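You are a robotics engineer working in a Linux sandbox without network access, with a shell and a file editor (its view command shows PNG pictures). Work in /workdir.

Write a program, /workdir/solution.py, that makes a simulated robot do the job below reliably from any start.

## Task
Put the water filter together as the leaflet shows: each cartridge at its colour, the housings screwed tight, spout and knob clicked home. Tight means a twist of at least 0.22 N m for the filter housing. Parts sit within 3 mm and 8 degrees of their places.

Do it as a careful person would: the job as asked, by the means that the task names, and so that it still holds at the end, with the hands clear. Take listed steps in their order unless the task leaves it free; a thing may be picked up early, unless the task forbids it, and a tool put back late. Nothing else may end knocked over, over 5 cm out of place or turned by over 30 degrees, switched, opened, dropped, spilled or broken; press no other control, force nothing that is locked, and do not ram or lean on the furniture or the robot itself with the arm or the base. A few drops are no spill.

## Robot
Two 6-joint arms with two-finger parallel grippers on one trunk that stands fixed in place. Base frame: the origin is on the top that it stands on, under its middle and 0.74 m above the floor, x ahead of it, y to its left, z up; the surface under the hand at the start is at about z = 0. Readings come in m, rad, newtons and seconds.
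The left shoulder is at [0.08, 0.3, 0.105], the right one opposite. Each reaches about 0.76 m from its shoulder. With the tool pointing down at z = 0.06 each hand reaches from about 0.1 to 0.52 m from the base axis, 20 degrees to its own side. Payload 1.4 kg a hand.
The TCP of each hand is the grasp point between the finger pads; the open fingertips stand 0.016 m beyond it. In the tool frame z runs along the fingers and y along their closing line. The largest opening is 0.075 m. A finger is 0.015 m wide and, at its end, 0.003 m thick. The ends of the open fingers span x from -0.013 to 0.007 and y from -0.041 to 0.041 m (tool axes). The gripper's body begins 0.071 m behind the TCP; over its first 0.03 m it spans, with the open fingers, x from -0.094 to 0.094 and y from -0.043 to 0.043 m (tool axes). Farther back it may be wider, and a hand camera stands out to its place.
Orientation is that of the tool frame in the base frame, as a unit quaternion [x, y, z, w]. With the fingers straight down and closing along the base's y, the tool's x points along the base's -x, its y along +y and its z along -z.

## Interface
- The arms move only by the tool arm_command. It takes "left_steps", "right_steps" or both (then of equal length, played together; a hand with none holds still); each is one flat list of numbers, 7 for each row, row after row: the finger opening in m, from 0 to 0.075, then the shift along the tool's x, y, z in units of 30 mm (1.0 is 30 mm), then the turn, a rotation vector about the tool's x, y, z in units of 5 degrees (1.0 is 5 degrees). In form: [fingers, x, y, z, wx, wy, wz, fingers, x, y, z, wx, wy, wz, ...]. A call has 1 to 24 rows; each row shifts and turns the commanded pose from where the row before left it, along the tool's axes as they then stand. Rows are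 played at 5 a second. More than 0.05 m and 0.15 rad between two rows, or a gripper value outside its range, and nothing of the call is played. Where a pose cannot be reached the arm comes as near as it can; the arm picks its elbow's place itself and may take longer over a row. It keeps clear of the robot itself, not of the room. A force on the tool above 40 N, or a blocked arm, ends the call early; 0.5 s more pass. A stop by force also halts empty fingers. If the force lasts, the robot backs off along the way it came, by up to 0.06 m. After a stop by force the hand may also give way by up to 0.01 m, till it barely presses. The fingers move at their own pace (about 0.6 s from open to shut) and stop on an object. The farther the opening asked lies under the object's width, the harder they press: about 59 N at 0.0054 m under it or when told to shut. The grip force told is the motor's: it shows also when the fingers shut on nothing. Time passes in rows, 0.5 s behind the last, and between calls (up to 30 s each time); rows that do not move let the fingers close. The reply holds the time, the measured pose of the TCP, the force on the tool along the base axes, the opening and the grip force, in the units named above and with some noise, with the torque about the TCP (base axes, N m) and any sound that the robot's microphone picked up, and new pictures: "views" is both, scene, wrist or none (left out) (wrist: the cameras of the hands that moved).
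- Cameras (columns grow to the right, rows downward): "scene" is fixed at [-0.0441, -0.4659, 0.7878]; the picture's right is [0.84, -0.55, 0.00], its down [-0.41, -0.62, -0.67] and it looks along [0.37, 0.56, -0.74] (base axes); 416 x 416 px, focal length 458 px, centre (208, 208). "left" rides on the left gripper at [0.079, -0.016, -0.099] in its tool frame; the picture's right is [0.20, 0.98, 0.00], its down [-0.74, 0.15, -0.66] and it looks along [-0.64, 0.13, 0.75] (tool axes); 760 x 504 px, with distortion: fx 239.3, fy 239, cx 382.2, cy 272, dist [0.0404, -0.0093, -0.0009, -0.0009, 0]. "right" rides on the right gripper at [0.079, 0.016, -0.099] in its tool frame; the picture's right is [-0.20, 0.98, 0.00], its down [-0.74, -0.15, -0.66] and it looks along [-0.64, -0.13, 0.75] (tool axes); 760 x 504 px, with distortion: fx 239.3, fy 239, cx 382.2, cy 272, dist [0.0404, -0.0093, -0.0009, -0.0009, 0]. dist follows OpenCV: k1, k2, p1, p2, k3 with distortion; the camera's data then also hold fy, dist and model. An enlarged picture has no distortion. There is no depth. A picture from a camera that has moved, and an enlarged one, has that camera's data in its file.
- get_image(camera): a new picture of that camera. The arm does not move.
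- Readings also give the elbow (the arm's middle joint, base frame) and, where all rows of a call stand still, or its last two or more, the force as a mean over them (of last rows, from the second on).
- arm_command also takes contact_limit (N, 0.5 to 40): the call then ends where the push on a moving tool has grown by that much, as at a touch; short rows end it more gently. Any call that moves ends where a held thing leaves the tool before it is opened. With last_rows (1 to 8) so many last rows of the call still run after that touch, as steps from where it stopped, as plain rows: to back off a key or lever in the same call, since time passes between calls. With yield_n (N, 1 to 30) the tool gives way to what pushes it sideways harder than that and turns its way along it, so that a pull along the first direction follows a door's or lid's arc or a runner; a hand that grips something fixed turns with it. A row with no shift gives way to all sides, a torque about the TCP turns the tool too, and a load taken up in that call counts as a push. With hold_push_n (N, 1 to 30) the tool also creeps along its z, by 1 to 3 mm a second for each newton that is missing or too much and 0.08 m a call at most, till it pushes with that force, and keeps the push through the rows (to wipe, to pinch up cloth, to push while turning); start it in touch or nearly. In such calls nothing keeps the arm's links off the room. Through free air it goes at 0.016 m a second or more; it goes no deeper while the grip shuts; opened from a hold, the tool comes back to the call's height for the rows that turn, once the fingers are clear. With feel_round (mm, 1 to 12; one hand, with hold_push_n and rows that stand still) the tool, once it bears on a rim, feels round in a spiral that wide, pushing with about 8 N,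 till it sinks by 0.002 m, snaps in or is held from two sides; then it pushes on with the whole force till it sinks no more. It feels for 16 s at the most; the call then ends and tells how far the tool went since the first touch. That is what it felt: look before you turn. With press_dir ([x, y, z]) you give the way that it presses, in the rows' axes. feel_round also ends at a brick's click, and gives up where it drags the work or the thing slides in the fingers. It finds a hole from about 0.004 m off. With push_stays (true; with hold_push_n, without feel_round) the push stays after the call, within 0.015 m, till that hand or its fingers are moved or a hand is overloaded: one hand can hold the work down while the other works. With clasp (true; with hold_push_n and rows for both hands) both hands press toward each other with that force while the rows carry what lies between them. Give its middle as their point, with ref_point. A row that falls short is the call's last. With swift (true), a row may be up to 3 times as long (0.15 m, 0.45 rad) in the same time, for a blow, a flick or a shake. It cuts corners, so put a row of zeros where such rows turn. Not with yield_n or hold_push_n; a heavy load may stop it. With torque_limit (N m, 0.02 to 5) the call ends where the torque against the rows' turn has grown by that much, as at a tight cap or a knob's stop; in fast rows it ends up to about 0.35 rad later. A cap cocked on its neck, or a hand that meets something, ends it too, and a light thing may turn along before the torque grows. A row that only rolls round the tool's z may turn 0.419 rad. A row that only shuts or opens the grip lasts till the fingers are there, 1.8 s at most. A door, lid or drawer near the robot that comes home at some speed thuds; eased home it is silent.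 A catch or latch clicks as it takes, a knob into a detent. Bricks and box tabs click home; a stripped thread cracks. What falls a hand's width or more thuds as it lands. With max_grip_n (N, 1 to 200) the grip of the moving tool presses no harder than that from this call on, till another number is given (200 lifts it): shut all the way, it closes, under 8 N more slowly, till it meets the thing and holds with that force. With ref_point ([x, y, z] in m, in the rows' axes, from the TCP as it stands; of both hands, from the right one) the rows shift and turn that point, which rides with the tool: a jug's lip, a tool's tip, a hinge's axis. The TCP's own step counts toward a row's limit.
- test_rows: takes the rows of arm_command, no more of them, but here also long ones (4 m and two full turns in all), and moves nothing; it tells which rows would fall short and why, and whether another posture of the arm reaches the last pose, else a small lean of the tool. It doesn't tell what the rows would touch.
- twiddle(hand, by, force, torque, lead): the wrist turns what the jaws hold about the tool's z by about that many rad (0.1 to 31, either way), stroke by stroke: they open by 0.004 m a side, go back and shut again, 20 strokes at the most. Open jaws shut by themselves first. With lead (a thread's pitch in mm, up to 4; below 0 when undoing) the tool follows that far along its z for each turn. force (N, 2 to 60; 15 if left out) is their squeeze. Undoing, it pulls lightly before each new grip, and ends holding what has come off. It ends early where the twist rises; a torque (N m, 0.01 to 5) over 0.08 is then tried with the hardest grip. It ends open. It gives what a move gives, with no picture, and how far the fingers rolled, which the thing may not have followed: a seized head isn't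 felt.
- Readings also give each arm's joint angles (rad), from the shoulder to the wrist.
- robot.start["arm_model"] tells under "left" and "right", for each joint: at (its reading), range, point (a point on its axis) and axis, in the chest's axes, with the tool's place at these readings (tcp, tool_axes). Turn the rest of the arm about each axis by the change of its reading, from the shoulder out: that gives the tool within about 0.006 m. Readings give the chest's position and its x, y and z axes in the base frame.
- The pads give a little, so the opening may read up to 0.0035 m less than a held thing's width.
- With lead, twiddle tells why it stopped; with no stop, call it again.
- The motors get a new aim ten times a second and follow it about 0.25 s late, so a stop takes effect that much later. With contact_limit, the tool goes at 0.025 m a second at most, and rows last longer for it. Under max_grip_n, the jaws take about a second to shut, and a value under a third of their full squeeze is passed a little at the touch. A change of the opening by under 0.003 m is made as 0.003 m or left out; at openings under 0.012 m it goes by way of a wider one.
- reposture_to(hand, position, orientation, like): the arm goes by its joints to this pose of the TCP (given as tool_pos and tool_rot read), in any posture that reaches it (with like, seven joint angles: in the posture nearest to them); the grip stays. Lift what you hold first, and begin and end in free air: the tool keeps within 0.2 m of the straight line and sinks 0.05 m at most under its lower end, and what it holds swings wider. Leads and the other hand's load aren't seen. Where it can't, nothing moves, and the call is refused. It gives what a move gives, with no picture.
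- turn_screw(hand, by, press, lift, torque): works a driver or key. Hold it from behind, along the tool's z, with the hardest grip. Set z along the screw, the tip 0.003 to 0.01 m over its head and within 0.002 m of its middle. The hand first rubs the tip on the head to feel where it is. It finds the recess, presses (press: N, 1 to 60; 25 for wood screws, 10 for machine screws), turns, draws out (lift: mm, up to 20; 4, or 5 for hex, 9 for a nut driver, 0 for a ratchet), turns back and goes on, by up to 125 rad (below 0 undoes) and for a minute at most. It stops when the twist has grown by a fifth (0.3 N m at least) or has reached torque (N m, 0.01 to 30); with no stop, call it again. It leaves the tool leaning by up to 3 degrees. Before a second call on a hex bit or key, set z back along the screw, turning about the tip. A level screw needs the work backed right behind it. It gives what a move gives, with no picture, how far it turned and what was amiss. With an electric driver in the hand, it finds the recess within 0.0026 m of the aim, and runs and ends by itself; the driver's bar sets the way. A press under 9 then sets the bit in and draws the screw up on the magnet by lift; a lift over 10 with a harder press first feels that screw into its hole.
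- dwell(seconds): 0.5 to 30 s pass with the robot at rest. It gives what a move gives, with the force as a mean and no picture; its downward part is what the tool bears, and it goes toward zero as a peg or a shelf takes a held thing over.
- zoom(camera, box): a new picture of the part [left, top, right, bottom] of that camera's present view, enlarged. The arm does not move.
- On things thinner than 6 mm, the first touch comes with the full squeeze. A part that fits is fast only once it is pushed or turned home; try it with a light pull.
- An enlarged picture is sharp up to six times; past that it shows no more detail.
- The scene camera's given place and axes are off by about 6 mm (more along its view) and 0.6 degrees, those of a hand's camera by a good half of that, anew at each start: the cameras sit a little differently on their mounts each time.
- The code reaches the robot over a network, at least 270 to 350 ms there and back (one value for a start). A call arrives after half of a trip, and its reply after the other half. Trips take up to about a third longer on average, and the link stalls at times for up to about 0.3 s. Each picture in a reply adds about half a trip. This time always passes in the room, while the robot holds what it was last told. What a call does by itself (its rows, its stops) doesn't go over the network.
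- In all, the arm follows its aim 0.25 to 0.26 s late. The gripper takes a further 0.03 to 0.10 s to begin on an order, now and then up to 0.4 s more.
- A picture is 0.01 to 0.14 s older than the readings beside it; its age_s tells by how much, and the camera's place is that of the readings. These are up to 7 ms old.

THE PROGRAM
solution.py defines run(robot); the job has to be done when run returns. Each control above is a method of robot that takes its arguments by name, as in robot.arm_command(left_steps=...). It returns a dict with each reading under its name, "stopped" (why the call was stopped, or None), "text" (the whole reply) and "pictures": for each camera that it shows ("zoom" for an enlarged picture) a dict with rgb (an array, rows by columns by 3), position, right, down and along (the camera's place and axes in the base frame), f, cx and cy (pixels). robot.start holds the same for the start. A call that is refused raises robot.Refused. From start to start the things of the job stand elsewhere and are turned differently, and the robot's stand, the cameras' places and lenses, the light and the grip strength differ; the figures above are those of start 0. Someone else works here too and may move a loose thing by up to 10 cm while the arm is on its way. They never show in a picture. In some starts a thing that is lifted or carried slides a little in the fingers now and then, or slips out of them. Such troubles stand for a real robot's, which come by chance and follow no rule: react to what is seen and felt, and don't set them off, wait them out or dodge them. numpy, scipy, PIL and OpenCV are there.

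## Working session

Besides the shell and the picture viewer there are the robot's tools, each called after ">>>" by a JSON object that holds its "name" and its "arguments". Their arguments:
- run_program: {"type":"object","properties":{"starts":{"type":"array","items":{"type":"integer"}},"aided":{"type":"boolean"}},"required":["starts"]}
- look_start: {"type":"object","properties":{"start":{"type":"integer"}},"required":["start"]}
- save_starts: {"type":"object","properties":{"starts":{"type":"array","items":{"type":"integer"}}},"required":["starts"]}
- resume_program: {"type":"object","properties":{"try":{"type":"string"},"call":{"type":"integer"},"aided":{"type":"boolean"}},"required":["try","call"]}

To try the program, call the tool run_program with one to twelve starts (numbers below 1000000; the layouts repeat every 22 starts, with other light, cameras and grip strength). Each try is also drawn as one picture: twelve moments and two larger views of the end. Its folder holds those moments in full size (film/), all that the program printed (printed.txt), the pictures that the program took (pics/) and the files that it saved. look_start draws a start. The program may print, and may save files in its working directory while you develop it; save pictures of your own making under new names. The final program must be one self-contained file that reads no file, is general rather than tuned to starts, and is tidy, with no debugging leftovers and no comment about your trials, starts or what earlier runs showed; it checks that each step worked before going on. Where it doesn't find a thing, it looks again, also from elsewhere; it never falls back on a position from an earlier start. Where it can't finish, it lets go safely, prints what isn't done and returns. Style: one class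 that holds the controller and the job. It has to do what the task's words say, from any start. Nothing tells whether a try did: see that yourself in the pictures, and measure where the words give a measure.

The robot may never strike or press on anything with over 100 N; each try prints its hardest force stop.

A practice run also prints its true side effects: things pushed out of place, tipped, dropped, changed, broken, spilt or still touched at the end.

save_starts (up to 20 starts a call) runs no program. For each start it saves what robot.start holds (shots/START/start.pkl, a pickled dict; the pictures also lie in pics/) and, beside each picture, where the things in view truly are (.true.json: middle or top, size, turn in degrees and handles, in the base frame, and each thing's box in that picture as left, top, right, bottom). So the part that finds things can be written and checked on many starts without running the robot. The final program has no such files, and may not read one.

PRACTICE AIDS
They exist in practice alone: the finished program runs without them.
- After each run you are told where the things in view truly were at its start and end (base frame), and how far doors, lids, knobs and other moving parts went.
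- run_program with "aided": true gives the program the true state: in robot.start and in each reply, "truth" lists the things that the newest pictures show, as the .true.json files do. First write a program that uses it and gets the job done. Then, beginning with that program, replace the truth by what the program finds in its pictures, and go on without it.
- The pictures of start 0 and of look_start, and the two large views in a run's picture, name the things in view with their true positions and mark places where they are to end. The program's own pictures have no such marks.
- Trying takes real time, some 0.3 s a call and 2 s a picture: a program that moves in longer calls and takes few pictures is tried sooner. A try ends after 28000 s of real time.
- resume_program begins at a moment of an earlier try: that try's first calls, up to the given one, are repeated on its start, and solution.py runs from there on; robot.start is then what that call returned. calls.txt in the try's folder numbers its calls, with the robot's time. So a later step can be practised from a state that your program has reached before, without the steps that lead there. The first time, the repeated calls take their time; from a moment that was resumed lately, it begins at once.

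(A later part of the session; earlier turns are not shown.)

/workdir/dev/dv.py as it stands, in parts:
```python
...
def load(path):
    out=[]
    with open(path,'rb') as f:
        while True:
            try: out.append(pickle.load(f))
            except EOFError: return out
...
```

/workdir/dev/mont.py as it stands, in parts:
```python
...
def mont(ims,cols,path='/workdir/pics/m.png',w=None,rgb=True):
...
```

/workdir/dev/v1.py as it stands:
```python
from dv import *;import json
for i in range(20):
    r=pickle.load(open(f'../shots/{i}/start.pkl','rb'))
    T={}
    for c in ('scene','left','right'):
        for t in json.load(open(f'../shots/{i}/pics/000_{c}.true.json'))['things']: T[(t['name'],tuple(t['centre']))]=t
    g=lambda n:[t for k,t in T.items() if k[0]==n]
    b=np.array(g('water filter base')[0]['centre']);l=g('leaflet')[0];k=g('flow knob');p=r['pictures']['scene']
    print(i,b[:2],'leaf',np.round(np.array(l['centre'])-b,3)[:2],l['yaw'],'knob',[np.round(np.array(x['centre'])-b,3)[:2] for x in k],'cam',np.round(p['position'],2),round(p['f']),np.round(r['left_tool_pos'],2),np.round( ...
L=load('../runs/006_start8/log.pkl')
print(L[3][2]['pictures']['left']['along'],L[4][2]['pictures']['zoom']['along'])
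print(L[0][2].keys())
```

```bash
cd /workdir/dev; sed -i "s/l=g('leaflet')\[0\]/l=(g('leaflet')+[dict(centre=b,yaw=0)])[0]/" v1.py; python v1.py | tail -n +8
```

```text
7 [0.28  0.145] leaf [0. 0.] 0 knob [array([ 0.171, -0.06 ])] cam [-0.19 -0.42  0.73] 536 [0.21 0.52 0.12] [ 0.4  -0.3   0.13]
8 [0.28  0.095] leaf [0.363 0.072] -87.0 knob [array([ 0.221, -0.026])] cam [ 0.   -0.36  0.87] 522 [0.4  0.3  0.12] [ 0.4  -0.3   0.12]
9 [0.28  0.145] leaf [0. 0.] 0 knob [array([ 0.168, -0.056])] cam [-0.16 -0.32  0.86] 547 [0.21 0.52 0.13] [ 0.4  -0.3   0.12]
10 [0.28  0.145] leaf [0. 0.] 0 knob [array([ 0.204, -0.116])] cam [-0.12 -0.24  0.91] 541 [0.21 0.52 0.13] [ 0.4  -0.3   0.12]
11 [0.28  0.145] leaf [ 0.373 -0.024] -90.0 knob [array([ 0.097, -0.088])] cam [ 0.07 -0.38  0.9 ] 469 [0.4  0.3  0.12] [ 0.4  -0.3   0.12]
12 [0.28  0.145] leaf [0.361 0.061] -92.0 knob [array([ 0.175, -0.054])] cam [-0.22 -0.46  0.66] 418 [0.4  0.3  0.13] [ 0.4  -0.3   0.13]
13 [0.28  0.095] leaf [0.369 0.   ] -90.0 knob [array([ 0.172, -0.05 ])] cam [-0.14 -0.4   0.86] 488 [0.4  0.3  0.12] [ 0.4  -0.3   0.13]
14 [0.28  0.045] leaf [0.358 0.01 ] -90.0 knob [array([ 0.229, -0.114])] cam [-0.09 -0.62  1.1 ] 572 [0.4  0.3  0.13] [ 0.4  -0.3   0.13]
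15 [0.23  0.045] leaf [ 0.354 -0.023] -90.0 knob [array([ 0.2  , -0.023])] cam [-0.16 -0.4   0.89] 517 [0.4  0.3  0.13] [ 0.4  -0.3   0.13]
16 [0.23  0.195] leaf [ 0.36  -0.002] -92.0 knob [array([ 0.208, -0.03 ])] cam [-0.13  0.95  0.44] 445 [0.4  0.3  0.12] [ 0.4  -0.3   0.12]
17 [0.28  0.145] leaf [0.36  0.033] -88.0 knob [array([ 0.093, -0.073])] cam [-0.11 -0.44  0.76] 556 [0.4  0.3  0.12] [ 0.4  -0.3   0.12]
18 [0.28  0.145] leaf [0.369 0.   ] -90.0 knob [array([ 0.211, -0.137])] cam [-0.68  1.11  1.09] 572 [0.4  0.3  0.11] [ 0.4  -0.3   0.12]
19 [0.28  0.045] leaf [0.364 0.031] -93.0 knob [array([ 0.151, -0.05 ])] cam [-0.12 -0.33  0.89] 482 [0.4  0.3  0.12] [ 0.4  -0.3   0.12]
[ 0.3134  0.7164 -0.6234] [ 0.3134  0.7163 -0.6234]
dict_keys(['stopped', 'text', 'time', 'left_tool_pos', 'left_tool_rot', 'left_force', 'left_ft_torque', 'left_opening', 'left_finger_force', 'left_joint angles', 'left_elbow', 'right_tool_pos', 'right_tool_rot', 'right_force', 'right_ft_torque', 'right_opening', 'right_finger_force', 'right_joint angles', 'right_elbow', 'chest position', 'chest axes', 'pictures', 'arm_model'])
```

```bash
cd /workdir/dev; cat > v2.py <<'E'
from dv import *;from mont import *
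ims=[pickle.load(open(f'../shots/{i}/start.pkl','rb'))['pictures']['scene']['rgb'] for i in (7,9,10,5,16,18,14,12)]
mont(ims,4)
E
python v2.py
```

```text
(no output)
```

View /workdir/pics/m.png

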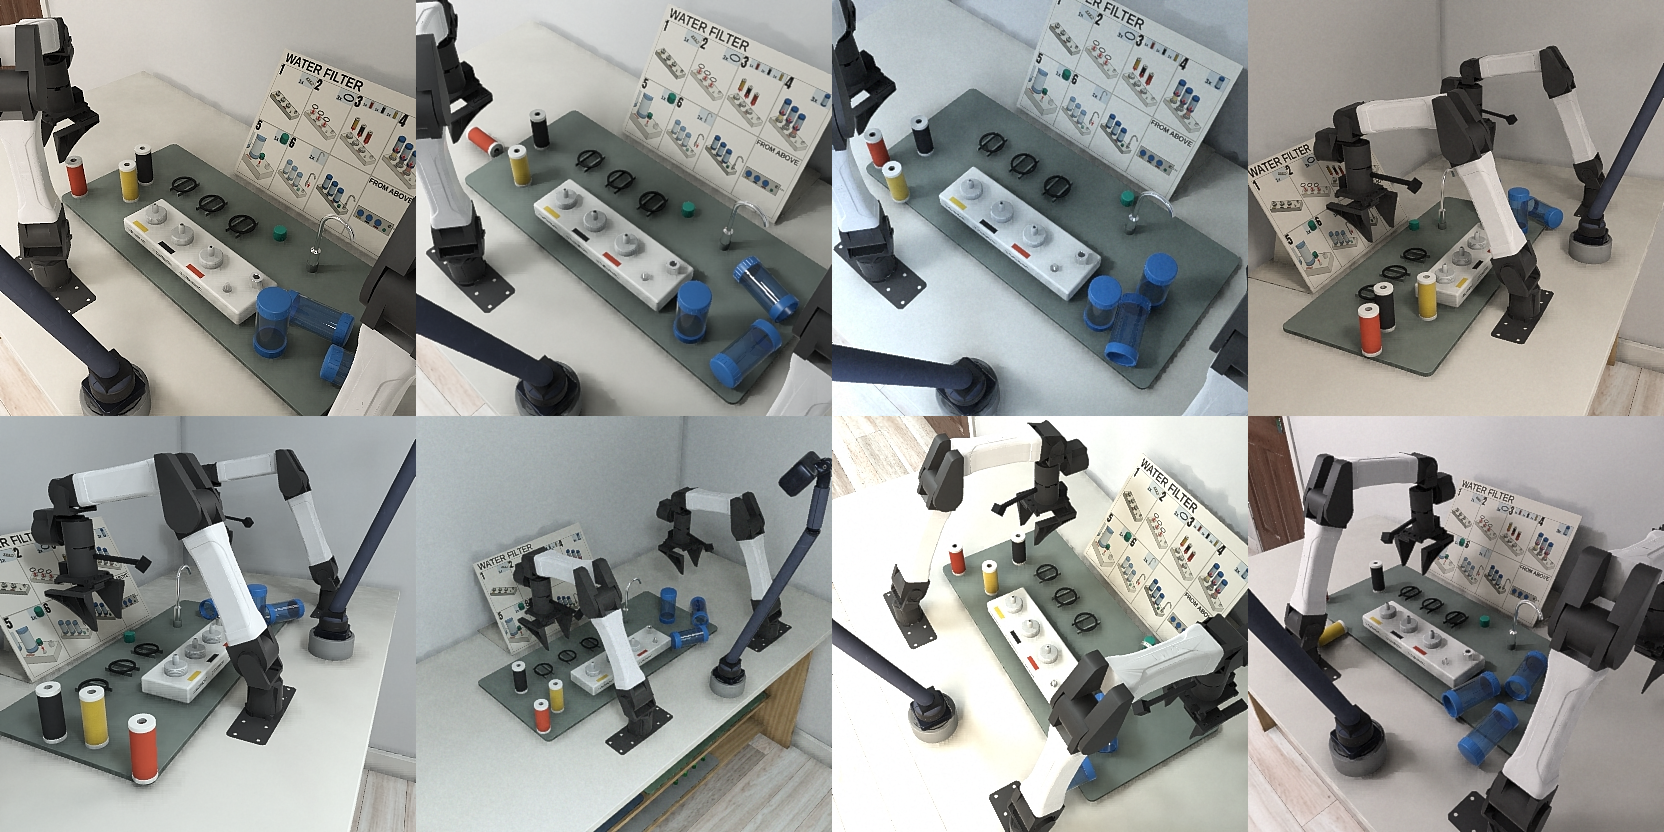

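```bash
mkdir -p /workdir/dev/src; cd /workdir/dev/src
cat > 10_geometry.py <<'E'
"""Puts the three-stage water filter together with two soft, roughly calibrated arms.

Places are kept in the frame of the filter base: origin on the table under its middle, y along it
toward the first stage, z up. The base is the landmark by which cameras and arms are calibrated.
Poses are 4x4 matrices; a part's frame lies in the middle of its lower end, z along its axis.
"""
import math
from types import SimpleNamespace as Record

import cv2
import numpy as np
from scipy.spatial.transform import Rotation

X, Y, Z = np.eye(3)
ORIGIN = np.zeros(3)


# ---------------------------------------------------------------- geometry

def norm(v):
    return np.linalg.norm(v, axis=-1)


def unit(v):
    return v / np.maximum(norm(v), 1e-12)[..., None]


def dot(a, b):
    return np.sum(a * b, -1)


def turn(axis, angle=1.0):
    """Rotation matrices for the rotation vectors axis * angle."""
    v = np.asarray(axis) * np.asarray(angle)[..., None]
    size = norm(v)[..., None, None]
    k = np.cross(np.eye(3), unit(v)[..., None, :])
    return np.eye(3) + np.sin(size) * k + (1 - np.cos(size)) * (k @ k)


def frame(place=ORIGIN, axes=np.eye(3)):
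    pose = np.zeros(np.broadcast_shapes(np.shape(place)[:-1], np.shape(axes)[:-2]) + (4, 4))
    pose[..., :3, :3], pose[..., :3, 3], pose[..., 3, 3] = axes, place, 1
    return pose


def inverse(pose):
    back = np.swapaxes(pose[..., :3, :3], -1, -2)
    return frame(-(back @ pose[..., :3, 3:])[..., 0], back)


def apply(pose, points):
    return np.asarray(points) @ np.swapaxes(pose[..., :3, :3], -1, -2) + pose[..., None, :3, 3]


def shifted(pose, by):
    return frame(pose[..., :3, 3] + by, pose[..., :3, :3])


def nudged(pose, step):
    """The pose shifted by step[:3] and turned about its own origin by step[3:]."""
    return frame(pose[:3, 3] + step[..., :3], turn(step[..., 3:]) @ pose[:3, :3])


def step_between(a, b):
    return np.r_[b[:3, 3] - a[:3, 3], Rotation.from_matrix(b[:3, :3] @ a[:3, :3].T).as_rotvec()]


def aligned(a, b):
    """The shortest rotation that takes direction a to direction b."""
    axis = np.cross(a, b)
    return turn(unit(axis) if norm(axis) > 1e-9 else X, math.atan2(norm(axis), a @ b))


def grid(*ranges):
    return np.stack(np.meshgrid(*ranges, indexing='ij'), -1).reshape(-1, len(ranges))


def box(middle, half, axes=np.eye(3)):
    return Record(pose=frame(middle, axes), half=np.array(half, float), round=False)


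def rod(a, b, radius):
    a, b = np.array(a, float), np.array(b, float)
    return Record(pose=frame((a + b) / 2, aligned(Z, unit(b - a))),
                  half=np.array([radius, radius, norm(b - a) / 2]), round=True)


def placed(pose, solids):
    return [Record(pose=pose @ s.pose, half=s.half, round=s.round) for s in solids]


def distance(points, solids):
    """Signed distance of each point from the nearest solid, 0.1 m at the most."""
    flat = points.reshape(-1, 3).astype(np.float32).T
    least = np.full(flat.shape[1], 0.1, np.float32)
    for solid in solids:
        to_solid = inverse(solid.pose).astype(np.float32)
        x, y, z = np.abs(to_solid[:3, :3] @ flat + to_solid[:3, 3:])
        hx, hy, hz = solid.half.tolist()
        over = (np.sqrt(x * x + y * y) - hx, z - hz) if solid.round else (x - hx, y - hy, z - hz)
        outside = np.sqrt(sum(np.maximum(o, 0) ** 2 for o in over))
        least = np.minimum(least, np.where(outside > 0, outside, np.maximum.reduce(over)))
    return least.reshape(points.shape[:-1])


def hidden(eye, points, solids, margin=0.002):
    """Which points have a solid, grown by the margin, between them and the eye."""
    result = np.zeros(len(points), bool)
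    for solid in solids:
        to_solid = inverse(solid.pose)
        start = apply(to_solid, eye[None])[0]
        ray = apply(to_solid, points) - start + 1e-12
        half = solid.half + margin
        cuts = np.stack([(-half - start) / ray, (half - start) / ray])
        enter = np.maximum(cuts.min(0).max(1), 0)
        leave = np.minimum(cuts.max(0).min(1), 1 - 3 * abs(margin) / norm(ray))
        hit = enter < leave
        if solid.round:
            nearest = np.clip(-(ray[:, :2] @ start[:2]) / dot(ray[:, :2], ray[:, :2]), enter, leave)
            hit &= norm(start[:2] + nearest[:, None] * ray[:, :2]) < half[0]
        result |= hit
    return result

E
cat > 20_arm.py <<'E'

# ---------------------------------------------------------------- the arms

JOINT_AXES = np.array([Z, Y, Y, Y, Z, X])
JOINT_PLACES = np.array([(0, 0, 0), (0.02, 0, 0.105), (0, 0, 0.264), (0.245, 0, 0.06), (0.074, 0, 0), (0, 0, 0)])
FLANGE = frame((0.1663, 0, -0.044), turn(Y, math.pi / 2))
LOWEST = np.array([-2.0, -1.2, -1.5359, -1.5359, -1.5359, -2.0595])
HIGHEST = np.array([2.0, 2.0595, 1.2, 1.5359, 1.5359, 2.0595])
USUAL = np.array([0, 0.2, -0.2, 1.0, 0, 0])
FRICTION = np.array([3.3, 8, 10, 8, 7, 6]) / 1000           # rad by which each joint trails its aim
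BACKLASH = 0.003
LINK_MASSES = np.array([0, 1.4, 1.0, 0.45, 0.4, 0.7])
LINK_MIDDLES = np.array([(0, 0, 0, 1), (0, 0, 0.132, 1), (0.1225, 0, 0.03, 1), (0.037, 0, 0, 1),
                         (0.02, 0, 0, 1), (0.075, 0, -0.005, 1)])
WIDEST = 0.075
DOWN = turn(Y, math.pi)

# What makes an arm lie elsewhere than it reads: for each joint an offset, a gain, bending and play
# under gravity, and play against its motion; then shift and turn of the foot and of the camera.
ERROR_MEAN = np.r_[[0] * 6, 0, 6, -4, -10, -2, 0, [0] * 12, -2, [0] * 5, 0, 0, 0, 0, -15, 0, [0] * 6] / 1000
ERROR_SPREAD = np.r_[25, 25, 25, 30, 30, 30, [10] * 6, 3, 4, 4, 15, 15, 15, [4] * 6, 2, 1, 1, 1, 2, 2,
                     15, 15, 5, 8, 9, 20, 0.7, 0.7, 0.7, 4, 4, 4] / 1000
JOINT_SCATTER = 0.002                                       # rad left unexplained by that model

# A finger's sections in the tool frame (mm): z, its far edge in x, its thickness. Its near face is x = 7.
FINGER = np.array([(16, -4, 3), (9, -10.5, 4.2), (0, -18.5, 5.8), (-11, -28, 7.7), (-20, -36, 11),
                   (-34, -49, 17), (-46, -65, 22), (-56, -96, 28), (-70, -96, 29)])
# The edges of a finger that its own camera sees as the outline (mm).
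FINGER_OUTER = np.array([(6.9, 2.8, 15.9), (6.9, 5.7, -0.1), (7.1, 7.5, -11), (7.3, 10.8, -19.6),
                         (7.3, 15.4, -30.5), (7.4, 21.1, -44.2), (6.2, 25, -51.2)])
FINGER_INNER = np.array([(-3.2, 0.2, 17.1), (-10.5, 0.2, 9.2), (-18, 0.2, 0.7), (-34.2, 1.3, -17.7),
                         (-49.9, 2.3, -35.4)])


def links(q):
    """Frames of the six links and of the tool, seen from the arm's foot."""
    joints = frame(JOINT_PLACES, turn(JOINT_AXES, q))
    frames = [joints[..., 0, :, :]]
    for i in range(1, 6):
        frames.append(frames[-1] @ joints[..., i, :, :])
    return np.stack(frames + [frames[-1] @ FLANGE], -3)


def joint_angles(tool):
    """Angles that give the tool this pose seen from the foot, and how far the elbow is still bent."""
    hand = tool @ inverse(FLANGE)
    wrist = hand[..., :3, 3]
    swing = np.arctan2(wrist[..., 1], wrist[..., 0])
    axes = turn(Z, -swing) @ hand[..., :3, :3]
    pitch = (np.arctan2(-axes[..., 2, 0], axes[..., 0, 0]) + math.pi / 2) % math.tau - math.pi / 2
    out = norm(wrist[..., :2]) - 0.02 - 0.074 * np.cos(pitch)
    up = wrist[..., 2] - 0.105 + 0.074 * np.sin(pitch)
    upper, fore, span = 0.264, math.hypot(0.245, 0.06), np.hypot(out, up)
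    above = np.arccos(np.clip((upper ** 2 + span ** 2 - fore ** 2) / (2 * upper * span), -1, 1))
    below = np.arccos(np.clip((fore ** 2 + span ** 2 - upper ** 2) / (2 * fore * span), -1, 1))
    shoulder = math.pi / 2 - np.arctan2(up, out) - above
    forearm = math.atan2(0.06, 0.245) - np.arctan2(up, out) + below
    q = [swing, shoulder, forearm - shoulder, pitch - forearm, np.arcsin(np.clip(axes[..., 1, 0], -1, 1)),
         np.arctan2(-axes[..., 1, 2], axes[..., 1, 1])]
    return np.stack(q, -1), above + below


def new_arm(name):
    side = 1 if name == 'left' else -1
    right, down = unit(np.array([0.2032 * side, 0.9791, -0.0003])), np.array([-0.7386, 0.1532 * side, -0.6565])
    along = unit(np.cross(right, down))
    mount = frame((0.079, -0.0163 * side, -0.099), np.c_[right, np.cross(along, right), along])
    foot = frame((0.06, 0.3 * side, 0))
    return Record(name=name, side=side, told_foot=foot, told_mount=mount, foot=foot, mount=mount,
                  errors=ERROR_MEAN.copy(), doubt=np.diag(ERROR_SPREAD ** 2), sightings=[],
                  local=np.zeros(6), local_q=USUAL, q=None, lag=np.zeros(6), way=np.zeros(6),
                  opening=WIDEST, width=WIDEST, held=None, in_hand=None)


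def error_terms(q, way):
    frames = links(q)[..., :6, :, :]
    moments = (frames @ LINK_MIDDLES[:, :, None])[..., :3, 0] * LINK_MASSES[:, None]
    borne = np.cumsum(LINK_MASSES[::-1])[::-1]
    lever = np.cumsum(moments[..., ::-1, :], -2)[..., ::-1, :] - borne[:, None] * frames[..., :3, 3]
    load = dot((frames[..., :3, :3] @ JOINT_AXES[:, :, None])[..., 0], np.cross(lever, -9.81 * Z))
    return np.stack([np.ones_like(q), q - USUAL, load, np.tanh(load / 0.05), way + 0 * q], -2)


def angle_errors(arm, q, way, local=True):
    errors = np.sum(error_terms(q, way) * arm.errors[:30].reshape(5, 6), -2)
    return errors + local * arm.local * np.exp(-8 * norm(q - arm.local_q) ** 2)[..., None]


def true_foot(arm):
    return nudged(arm.foot, arm.errors[30:36])


def true_links(arm, q=None, way=None, local=True):
    """Where the links and the tool truly are at these readings."""
    q, way = arm.q if q is None else q, arm.way if way is None else way
    return true_foot(arm) @ links(q + angle_errors(arm, q, way, local))


def tool_pose(arm, q=None):
    return true_links(arm, q)[..., 6, :, :]


def readings_for(arm, tool, way=None):
    """The readings at which the tool truly has this pose, and the room (rad) left to the limits."""
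    true, bend = joint_angles(inverse(true_foot(arm)) @ tool)
    q = true
    for _ in range(2):
        q = true - angle_errors(arm, q, arm.way if way is None else way)
    return q, np.minimum(np.minimum(q - LOWEST, HIGHEST - q).min(-1), bend / 2 - 0.15)


def camera_model(arm, q, way, local=False):
    """The hand camera's pose, and how it changes with the arm's errors and with its joints."""
    frames = true_links(arm, q, way, local)
    camera = frames[6] @ nudged(arm.mount, arm.errors[36:])

    def turning(axes, about):
        return np.vstack([np.cross(axes, camera[:3, 3] - about).T, axes.T])

    by_joint = turning((frames[:6, :3, :3] @ JOINT_AXES[:, :, None])[..., 0], frames[:6, :3, 3])
    by_error = np.hstack([by_joint * term for term in error_terms(q, way)]
                         + [np.eye(6)[:, :3], turning(np.eye(3), true_foot(arm)[:3, 3]),
                            np.kron(np.eye(2), frames[6, :3, :3])])
    return camera, by_error, by_joint


def model_scatter(by_joint):
    return by_joint @ by_joint.T * JOINT_SCATTER ** 2 + np.diag([0.0003] * 3 + [0.001] * 3) ** 2


def calibrate(arm):
    """Fits the arm's errors to all its sightings of the base; the last one also corrects it locally."""
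    for _ in range(2):
        weight = np.diag(ERROR_SPREAD ** -2.0)
        pull = weight @ (ERROR_MEAN - arm.errors)
        for seen in arm.sightings:
            camera, by_error, by_joint = camera_model(arm, seen.q, seen.way)
            soften = np.linalg.inv(np.eye(6) + seen.weight @ model_scatter(by_joint))
            miss = step_between(camera, seen.pose)
            known = soften @ seen.weight
            trust = 1.0 if seen is arm.sightings[-1] else 1 / (1 + miss @ known @ miss / 40)
            weight += trust * by_error.T @ known @ by_error
            pull += trust * by_error.T @ (known @ miss + soften @ seen.pull)
        arm.doubt = np.linalg.inv(weight)
        arm.errors = arm.errors + arm.doubt @ pull
    seen = arm.sightings[-1]
    camera, _, by_joint = camera_model(arm, seen.q, seen.way)
    weight = by_joint.T @ seen.weight @ by_joint + np.eye(6) / (1.5 * JOINT_SCATTER) ** 2
    arm.local = np.linalg.solve(weight, by_joint.T @ (seen.weight @ step_between(camera, seen.pose) + seen.pull))
    arm.local_q = seen.q


def finger_points(opening):
    """Points (m) on the skin of the two fingers, one array for each."""
    points = [(x, y, z) for z, far, thick in FINGER for y in (0.03 * (16 - z), thick)
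              for x in np.linspace(far, 7, 2 + int((7 - far) / (10 if z > -30 else 22)))]
    return [(np.array(points) / 1000 + Y * opening / 2) * [1, side, 1] for side in (1, -1)]


def hand_balls(arm, opening):
    """The hand as balls (x, y, z, radius) in the tool frame."""
    lens = np.array([0.088, -0.018 * arm.side, -0.111])
    balls = [(*p, 0) for finger in finger_points(opening) for p in finger]
    balls += [(x, y, -0.078, 0.016) for x in np.linspace(-0.082, -0.005, 5) for y in (-0.033, -0.011, 0.011, 0.033)]
    balls += [(-0.044, 0, z, 0.034) for z in (-0.11, -0.135)] + [(*lens, 0.022)]
    balls += [(*p, 0.013) for p in np.linspace((-0.005, 0, -0.122), lens, 5)[:-1]]
    return np.array(balls)


def link_balls(frames):
    """Upper arm, forearm and wrist as balls of 0.048 m."""
    shoulder, elbow, fore_end, wrist = (frames[..., i, :3, 3] for i in (1, 2, 3, 4))
    spans = [(shoulder, elbow, (0.45, 0.7, 1)), (elbow, fore_end, (0.25, 0.5, 0.75, 1)), (fore_end, wrist, (0.5, 1))]
    return np.stack([a + (b - a) * share for a, b, shares in spans for share in shares], -2)


def arm_solids(arm):
    frames = true_links(arm)
    joints = frames[1:5, :3, 3]
    reach = arm.width / 2 + 0.029
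    hand = [box((-0.044, 0, -0.07), (0.052, reach, 0.022)), rod((-0.044, 0, -0.09), (-0.044, 0, -0.2), 0.04),
            box((-0.018, 0, -0.016), (0.028, reach - 0.012, 0.033)), box((0.05, 0, -0.114), (0.055, 0.032, 0.018))]
    return [rod(a - 0.04 * unit(b - a), b + 0.04 * unit(b - a), 0.05) for a, b in zip(joints, joints[1:])] \
        + placed(frames[6], hand)


def tool_axes(heading, tilt):
    """Fingers down, their tips leaning by the tilt toward the heading, the camera on the other side."""
    return turn(Z, heading) @ turn(Y, -np.asarray(tilt)) @ DOWN

E
cat > 30_vision.py <<'E'

# ---------------------------------------------------------------- pictures

# Weights of red, green and blue whose sum falls from the inside of an edge to its outside.
LIGHT = np.ones(3) / 3
INK = -np.array([0, 0.3, 0.7])


def new_view(picture):
    left, _, right = np.linalg.svd(np.c_[picture['right'], picture['down'], picture['along']])
    return Record(image=cv2.GaussianBlur(picture['rgb'].astype(np.float32), (0, 0), 0.6),
                  pose=frame(picture['position'], left @ right), bend=picture.get('dist'),
                  focal=np.array([picture['f'], picture.get('fy', picture['f'])]),
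                  centre=np.array([picture['cx'], picture['cy']]) - 0.5,
                  free=np.ones(picture['rgb'].shape[:2], np.uint8), solids=[], arm=None)


def project(view, points):
    """Pixels of the points; those far to the side or behind land outside the picture."""
    local = (points - view.pose[:3, 3]) @ view.pose[:3, :3]
    depth = np.maximum(local[..., 2], 0.25 * norm(local[..., :2]) + 1e-9)
    x, y = local[..., 0] / depth, local[..., 1] / depth
    if view.bend is not None:
        k1, k2, p1, p2, _ = view.bend
        r2 = np.minimum(x * x + y * y, 4.5)
        scale = 1 + r2 * (k1 + r2 * k2)
        x, y = x * scale + 2 * p1 * x * y + p2 * (r2 + 2 * x * x), y * scale + p1 * (r2 + 2 * y * y) + 2 * p2 * x * y
    return np.stack([x, y], -1) * view.focal + view.centre


def sample(image, pixels, how=cv2.INTER_LINEAR):
    """The image's values at the pixels, zero outside it."""
    flat = pixels.reshape(-1, 2).astype(np.float32)
    rows = np.resize(flat, (len(flat) // 1024 + 1, 1024, 2))
    values = cv2.remap(image, rows, None, how).reshape((-1,) + image.shape[2:])
    return values[:len(flat)].reshape(pixels.shape[:-1] + image.shape[2:])


def mask_hand(view, tool, opening):
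    """Marks what the camera's own hand covers."""
    palm = grid((-0.1, -0.04, 0.009), np.linspace(-1, 1, 7) * (opening / 2 + 0.031), (-0.061, -0.09))
    for piece in finger_points(opening) + [palm]:
        pixels = np.clip(project(view, apply(tool, piece)), -5000, 5000).astype(np.int32)
        cv2.fillConvexPoly(view.free, cv2.convexHull(pixels), 0)
    view.free = cv2.erode(view.free, np.ones((7, 7), np.uint8))


def in_sight(view, points, solids=()):
    return (sample(view.free, project(view, points), cv2.INTER_NEAREST) > 0) \
        & ~hidden(view.pose[:3, 3], points, view.solids + list(solids))


def edge_rows(points, tangents, outward, colour, keep=True):
    """Edge points as rows: place, direction, the way out of the thing, colour weights."""
    rows = np.hstack(np.broadcast_arrays(points, tangents, outward, colour))
    return rows[np.broadcast_to(keep, len(rows))]


def line(a, b, count, outward, colour, keep=True):
    shares = (np.arange(count)[:, None] + 0.5) / count
    return edge_rows(a + shares * (b - a), unit(b - a), outward, colour, keep)


def spokes(count):
    angles = np.arange(count) * math.tau / count
    return np.c_[np.cos(angles), np.sin(angles), 0 * angles]


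def circle(middle, radius, count, colour, keep=True):
    out = spokes(count)
    return edge_rows(middle + radius * out, np.cross(Z, out), out, colour, keep)


def grazing(a, b, radius, eye, side):
    """The normal with which a ray from the eye grazes a rod, on the side that is given."""
    along = unit(b - a)
    to_eye = eye - a - along * ((eye - a) @ along)
    across = unit(np.cross(along, to_eye))
    share = min(radius / norm(to_eye), 1.0)
    return unit(to_eye) * share + across * math.copysign(math.sqrt(1 - share ** 2), across @ side)


def slab_outline(slab, rounding, corner, eye, spacing, colour):
    """The outline of an upright box with rounded edges, without its corners."""
    rows = []
    for across, along in ((X, Y), (Y, X)):
        half = along * (slab.half @ along - corner)
        for face in (across, -across):
            for lid in (Z, -Z):
                middle = slab.pose[:3, 3] + (face + lid) * (slab.half - rounding)
                out = grazing(middle - half, middle + half, rounding, eye, face + lid)
                rows.append(line(middle - half + rounding * out, middle + half + rounding * out,
                                 int(2 * norm(half) / spacing), out, colour, out @ face >= 0 and out @ lid >= 0))
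    return np.vstack(rows)


def moved(pose, edges):
    axes = pose[:3, :3].T
    return np.hstack([apply(pose, edges[:, :3]), edges[:, 3:6] @ axes, edges[:, 6:9] @ axes, edges[:, 9:]])


def trace(view, edges, reach):
    """Seeks each edge point across its edge, within reach pixels.

    Gives by how many pixels the edge lies off, how that changes with the point's place, and
    whether an edge was there.
    """
    pixels = project(view, edges[:, :3])
    slopes = (project(view, edges[:, None, :3] + 1e-5 * np.eye(3)) - pixels[:, None]) / 1e-5
    along = unit(np.einsum('nk,nkj->nj', edges[:, 3:6], slopes))
    across = along[:, ::-1] * [1, -1]
    across *= np.where(np.einsum('nk,nkj,nj->n', edges[:, 6:9], slopes, across) < 0, -1, 1)[:, None]
    offsets = np.arange(-reach - 1.5, reach + 1.6, 0.5)
    profile = sum(dot(sample(view.image, (pixels + k * along)[:, None] + offsets[:, None] * across[:, None]),
                      edges[:, None, 9:]) for k in (-1, 0, 1)) / 3
    fall = profile[:, :-4] - profile[:, 4:]
    offsets = offsets[3:-3]
    peak = (fall[:, 1:-1] >= fall[:, :-2]) & (fall[:, 1:-1] > fall[:, 2:])
    merit = np.where(peak, fall[:, 1:-1] / (abs(profile[:, 3:-3]) + 25), 0) / (1 + 0.5 * (offsets / reach) ** 2)
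    best = np.argmax(merit >= 0.6 * merit.max(1, keepdims=True), 1)
    rows = np.arange(len(best))
    before, at, after = (fall[rows, best + i] for i in range(3))
    off = offsets[best] + 0.25 * np.clip((before - after) / np.minimum(before - 2 * at + after, -1e-6), -1, 1)
    return off, np.einsum('nkj,nj->nk', slopes, across), peak[rows, best] & (at > 10)


def fit_pose(pose, prior, doubt, evidence, reaches, sign=1):
    """Lays edges on pictures by moving a thing (sign 1) or the camera (sign -1).

    evidence(pose, reach) lists views with the edges that they should show. The prior pose and its
    covariance hold what the pictures leave open.
    """
    prior_weight = np.linalg.inv(doubt)
    for reach in reaches:
        offs, slopes, expected = [np.zeros(0)], [np.zeros((0, 6))], 0
        for view, edges in evidence(pose, reach):
            if len(edges):
                off, slope, found = trace(view, edges, reach)
                offs.append(off[found])
                slopes.append(sign * np.hstack([slope, np.cross(edges[:, :3] - pose[:3, 3], slope)])[found])
                expected += len(edges)
        off, slope = np.concatenate(offs), np.vstack(slopes)
        step, home = np.zeros(6), step_between(pose, prior)
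        for scale in (reach, reach / 2, reach / 4, reach / 4):
            trust = 1 / (1 + ((off - slope @ step) / scale) ** 2) / max(0.8, reach / 3) ** 2
            weight = slope.T @ (trust[:, None] * slope)
            step = np.linalg.solve(weight + prior_weight, slope.T @ (trust * off) + prior_weight @ home)
        pose = nudged(pose, step)
    left = off - slope @ step
    good = int(np.sum(abs(left) < reaches[-1] / 2))
    return Record(pose=pose, weight=weight, pull=slope.T @ (trust * left), good=good,
                  share=good / max(expected, 1), doubt=np.linalg.inv(weight + prior_weight))


def best_move(view, edges, moves, width):
    """Of these rigid moves, the one that lays the edges on the most contrast, width pixels to each side."""
    rays = edges[:, :3] - view.pose[:3, 3]
    out = unit(np.cross(rays, edges[:, 3:6]))
    out *= (np.sign(dot(out, edges[:, 6:9])) * width * norm(rays) / view.focal[0])[:, None]
    scores = []
    for batch in np.array_split(moves, len(moves) // 1000 + 1):
        pixels = [project(view, apply(batch, edges[:, :3] + side * out)) for side in (-1, 1)]
        inner, outer = (dot(sample(view.image, p), edges[:, 9:]) for p in pixels)
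        free = sample(view.free, pixels[0], cv2.INTER_NEAREST) * sample(view.free, pixels[1], cv2.INTER_NEAREST)
        scores.append(np.sum(np.clip(inner - outer, -30, 50) * free, 1))
    return moves[np.argmax(np.concatenate(scores))]


def fit_mount(arm, views):
    """Finds the camera's true place on the hand from the outline of the open fingers."""
    view = Record(**{**vars(views[0]), 'image': np.mean([v.image for v in views], 0), 'pose': arm.told_mount,
                     'free': np.ones_like(views[0].free)})
    rows = []
    for mirror in ([1, 1, 1], [1, -1, 1]):
        outer, inner = ((corners / 1000 + Y * WIDEST / 2) * mirror for corners in (FINGER_OUTER, FINGER_INNER))
        rows += [line(a, b, 5, Y * mirror, -LIGHT) for a, b in zip(outer, outer[1:])]
        rows += [line(a, b, 4, -Y * mirror, -LIGHT) for a, b in zip(inner, inner[1:])]
        rows.append(line(outer[0] - 0.0026 * Y * mirror, outer[0], 1, Z, -LIGHT))
    edges, axes = np.vstack(rows), arm.told_mount[:3, :3]
    across = np.arange(-0.012, 0.0121, 0.0015)
    move = best_move(view, edges, frame(grid(across, across, np.arange(-0.022, 0.0221, 0.002)) @ axes.T), 3)

    def evidence(pose, _):
        view.pose = pose
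        return [(view, edges)]

    spread = np.kron(np.eye(2), axes) * [0.003, 0.003, 0.006, 0.003, 0.003, 0.003]
    return fit_pose(inverse(move) @ arm.told_mount, arm.told_mount, spread @ spread.T, evidence,
                    (6, 4, 3, 2, 1.5), -1)

E
cat > 40_product.py <<'E'

# ---------------------------------------------------------------- the filter and its parts

BASE_TOP, BOARD_TOP = 0.0455, 0.01
BASE = box((0, 0, (BOARD_TOP + BASE_TOP) / 2), (0.05, 0.165, (BASE_TOP - BOARD_TOP) / 2))
BOARD = box((0.0743, -0.0003, BOARD_TOP / 2), (0.165, 0.36, BOARD_TOP / 2))
TABLE = box((0, 0, -0.5), (2, 2, 0.5))
LEAFLET = box((0.443, 0, 0.072), (0.1, 0.31, 0.2), turn(Y, 0.52))
NECKS = np.array([(0, y, BASE_TOP) for y in (0.12, 0.038, -0.044)])
LABELS = NECKS - 0.0387 * X
STEM = np.array([-0.024, -0.114, BASE_TOP])
SOCKET = np.array([0.022, -0.14, BASE_TOP])
FITTINGS = [rod(neck, neck + 0.015 * Z, 0.022) for neck in NECKS] + [rod(neck, neck + 0.0345 * Z, 0.005) for neck in NECKS] \
    + [rod(STEM, STEM + 0.018 * Z, 0.004), rod(SOCKET, SOCKET + 0.015 * Z, 0.012)]


def station_edges(eye, rough=False):
    """Edges of base, board and labels. A rough search leaves out the edge that the leaflet stands near."""
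    board = slab_outline(BOARD, 0.003, 0.025, eye, 0.016, -LIGHT)
    rows = [slab_outline(BASE, 0.0059, 0.008, eye, 0.008, LIGHT), board[~(rough & (board[:, 0] > 0.225))]]
    for neck, label in zip(NECKS, LABELS):
        for side in (1, -1):
            long_side, short_side = label + side * 0.0054 * X, label + side * 0.0199 * Y
            rows.append(line(long_side - 0.017 * Y, long_side + 0.017 * Y, 8, side * X, INK))
            rows.append(line(short_side - 0.004 * X, short_side + 0.004 * X, 4, side * Y, INK))
        rows.append(circle(neck + 0.0345 * Z, 0.0025, 8, -LIGHT))
    return np.vstack(rows)

E
```

```text
(no output)
```

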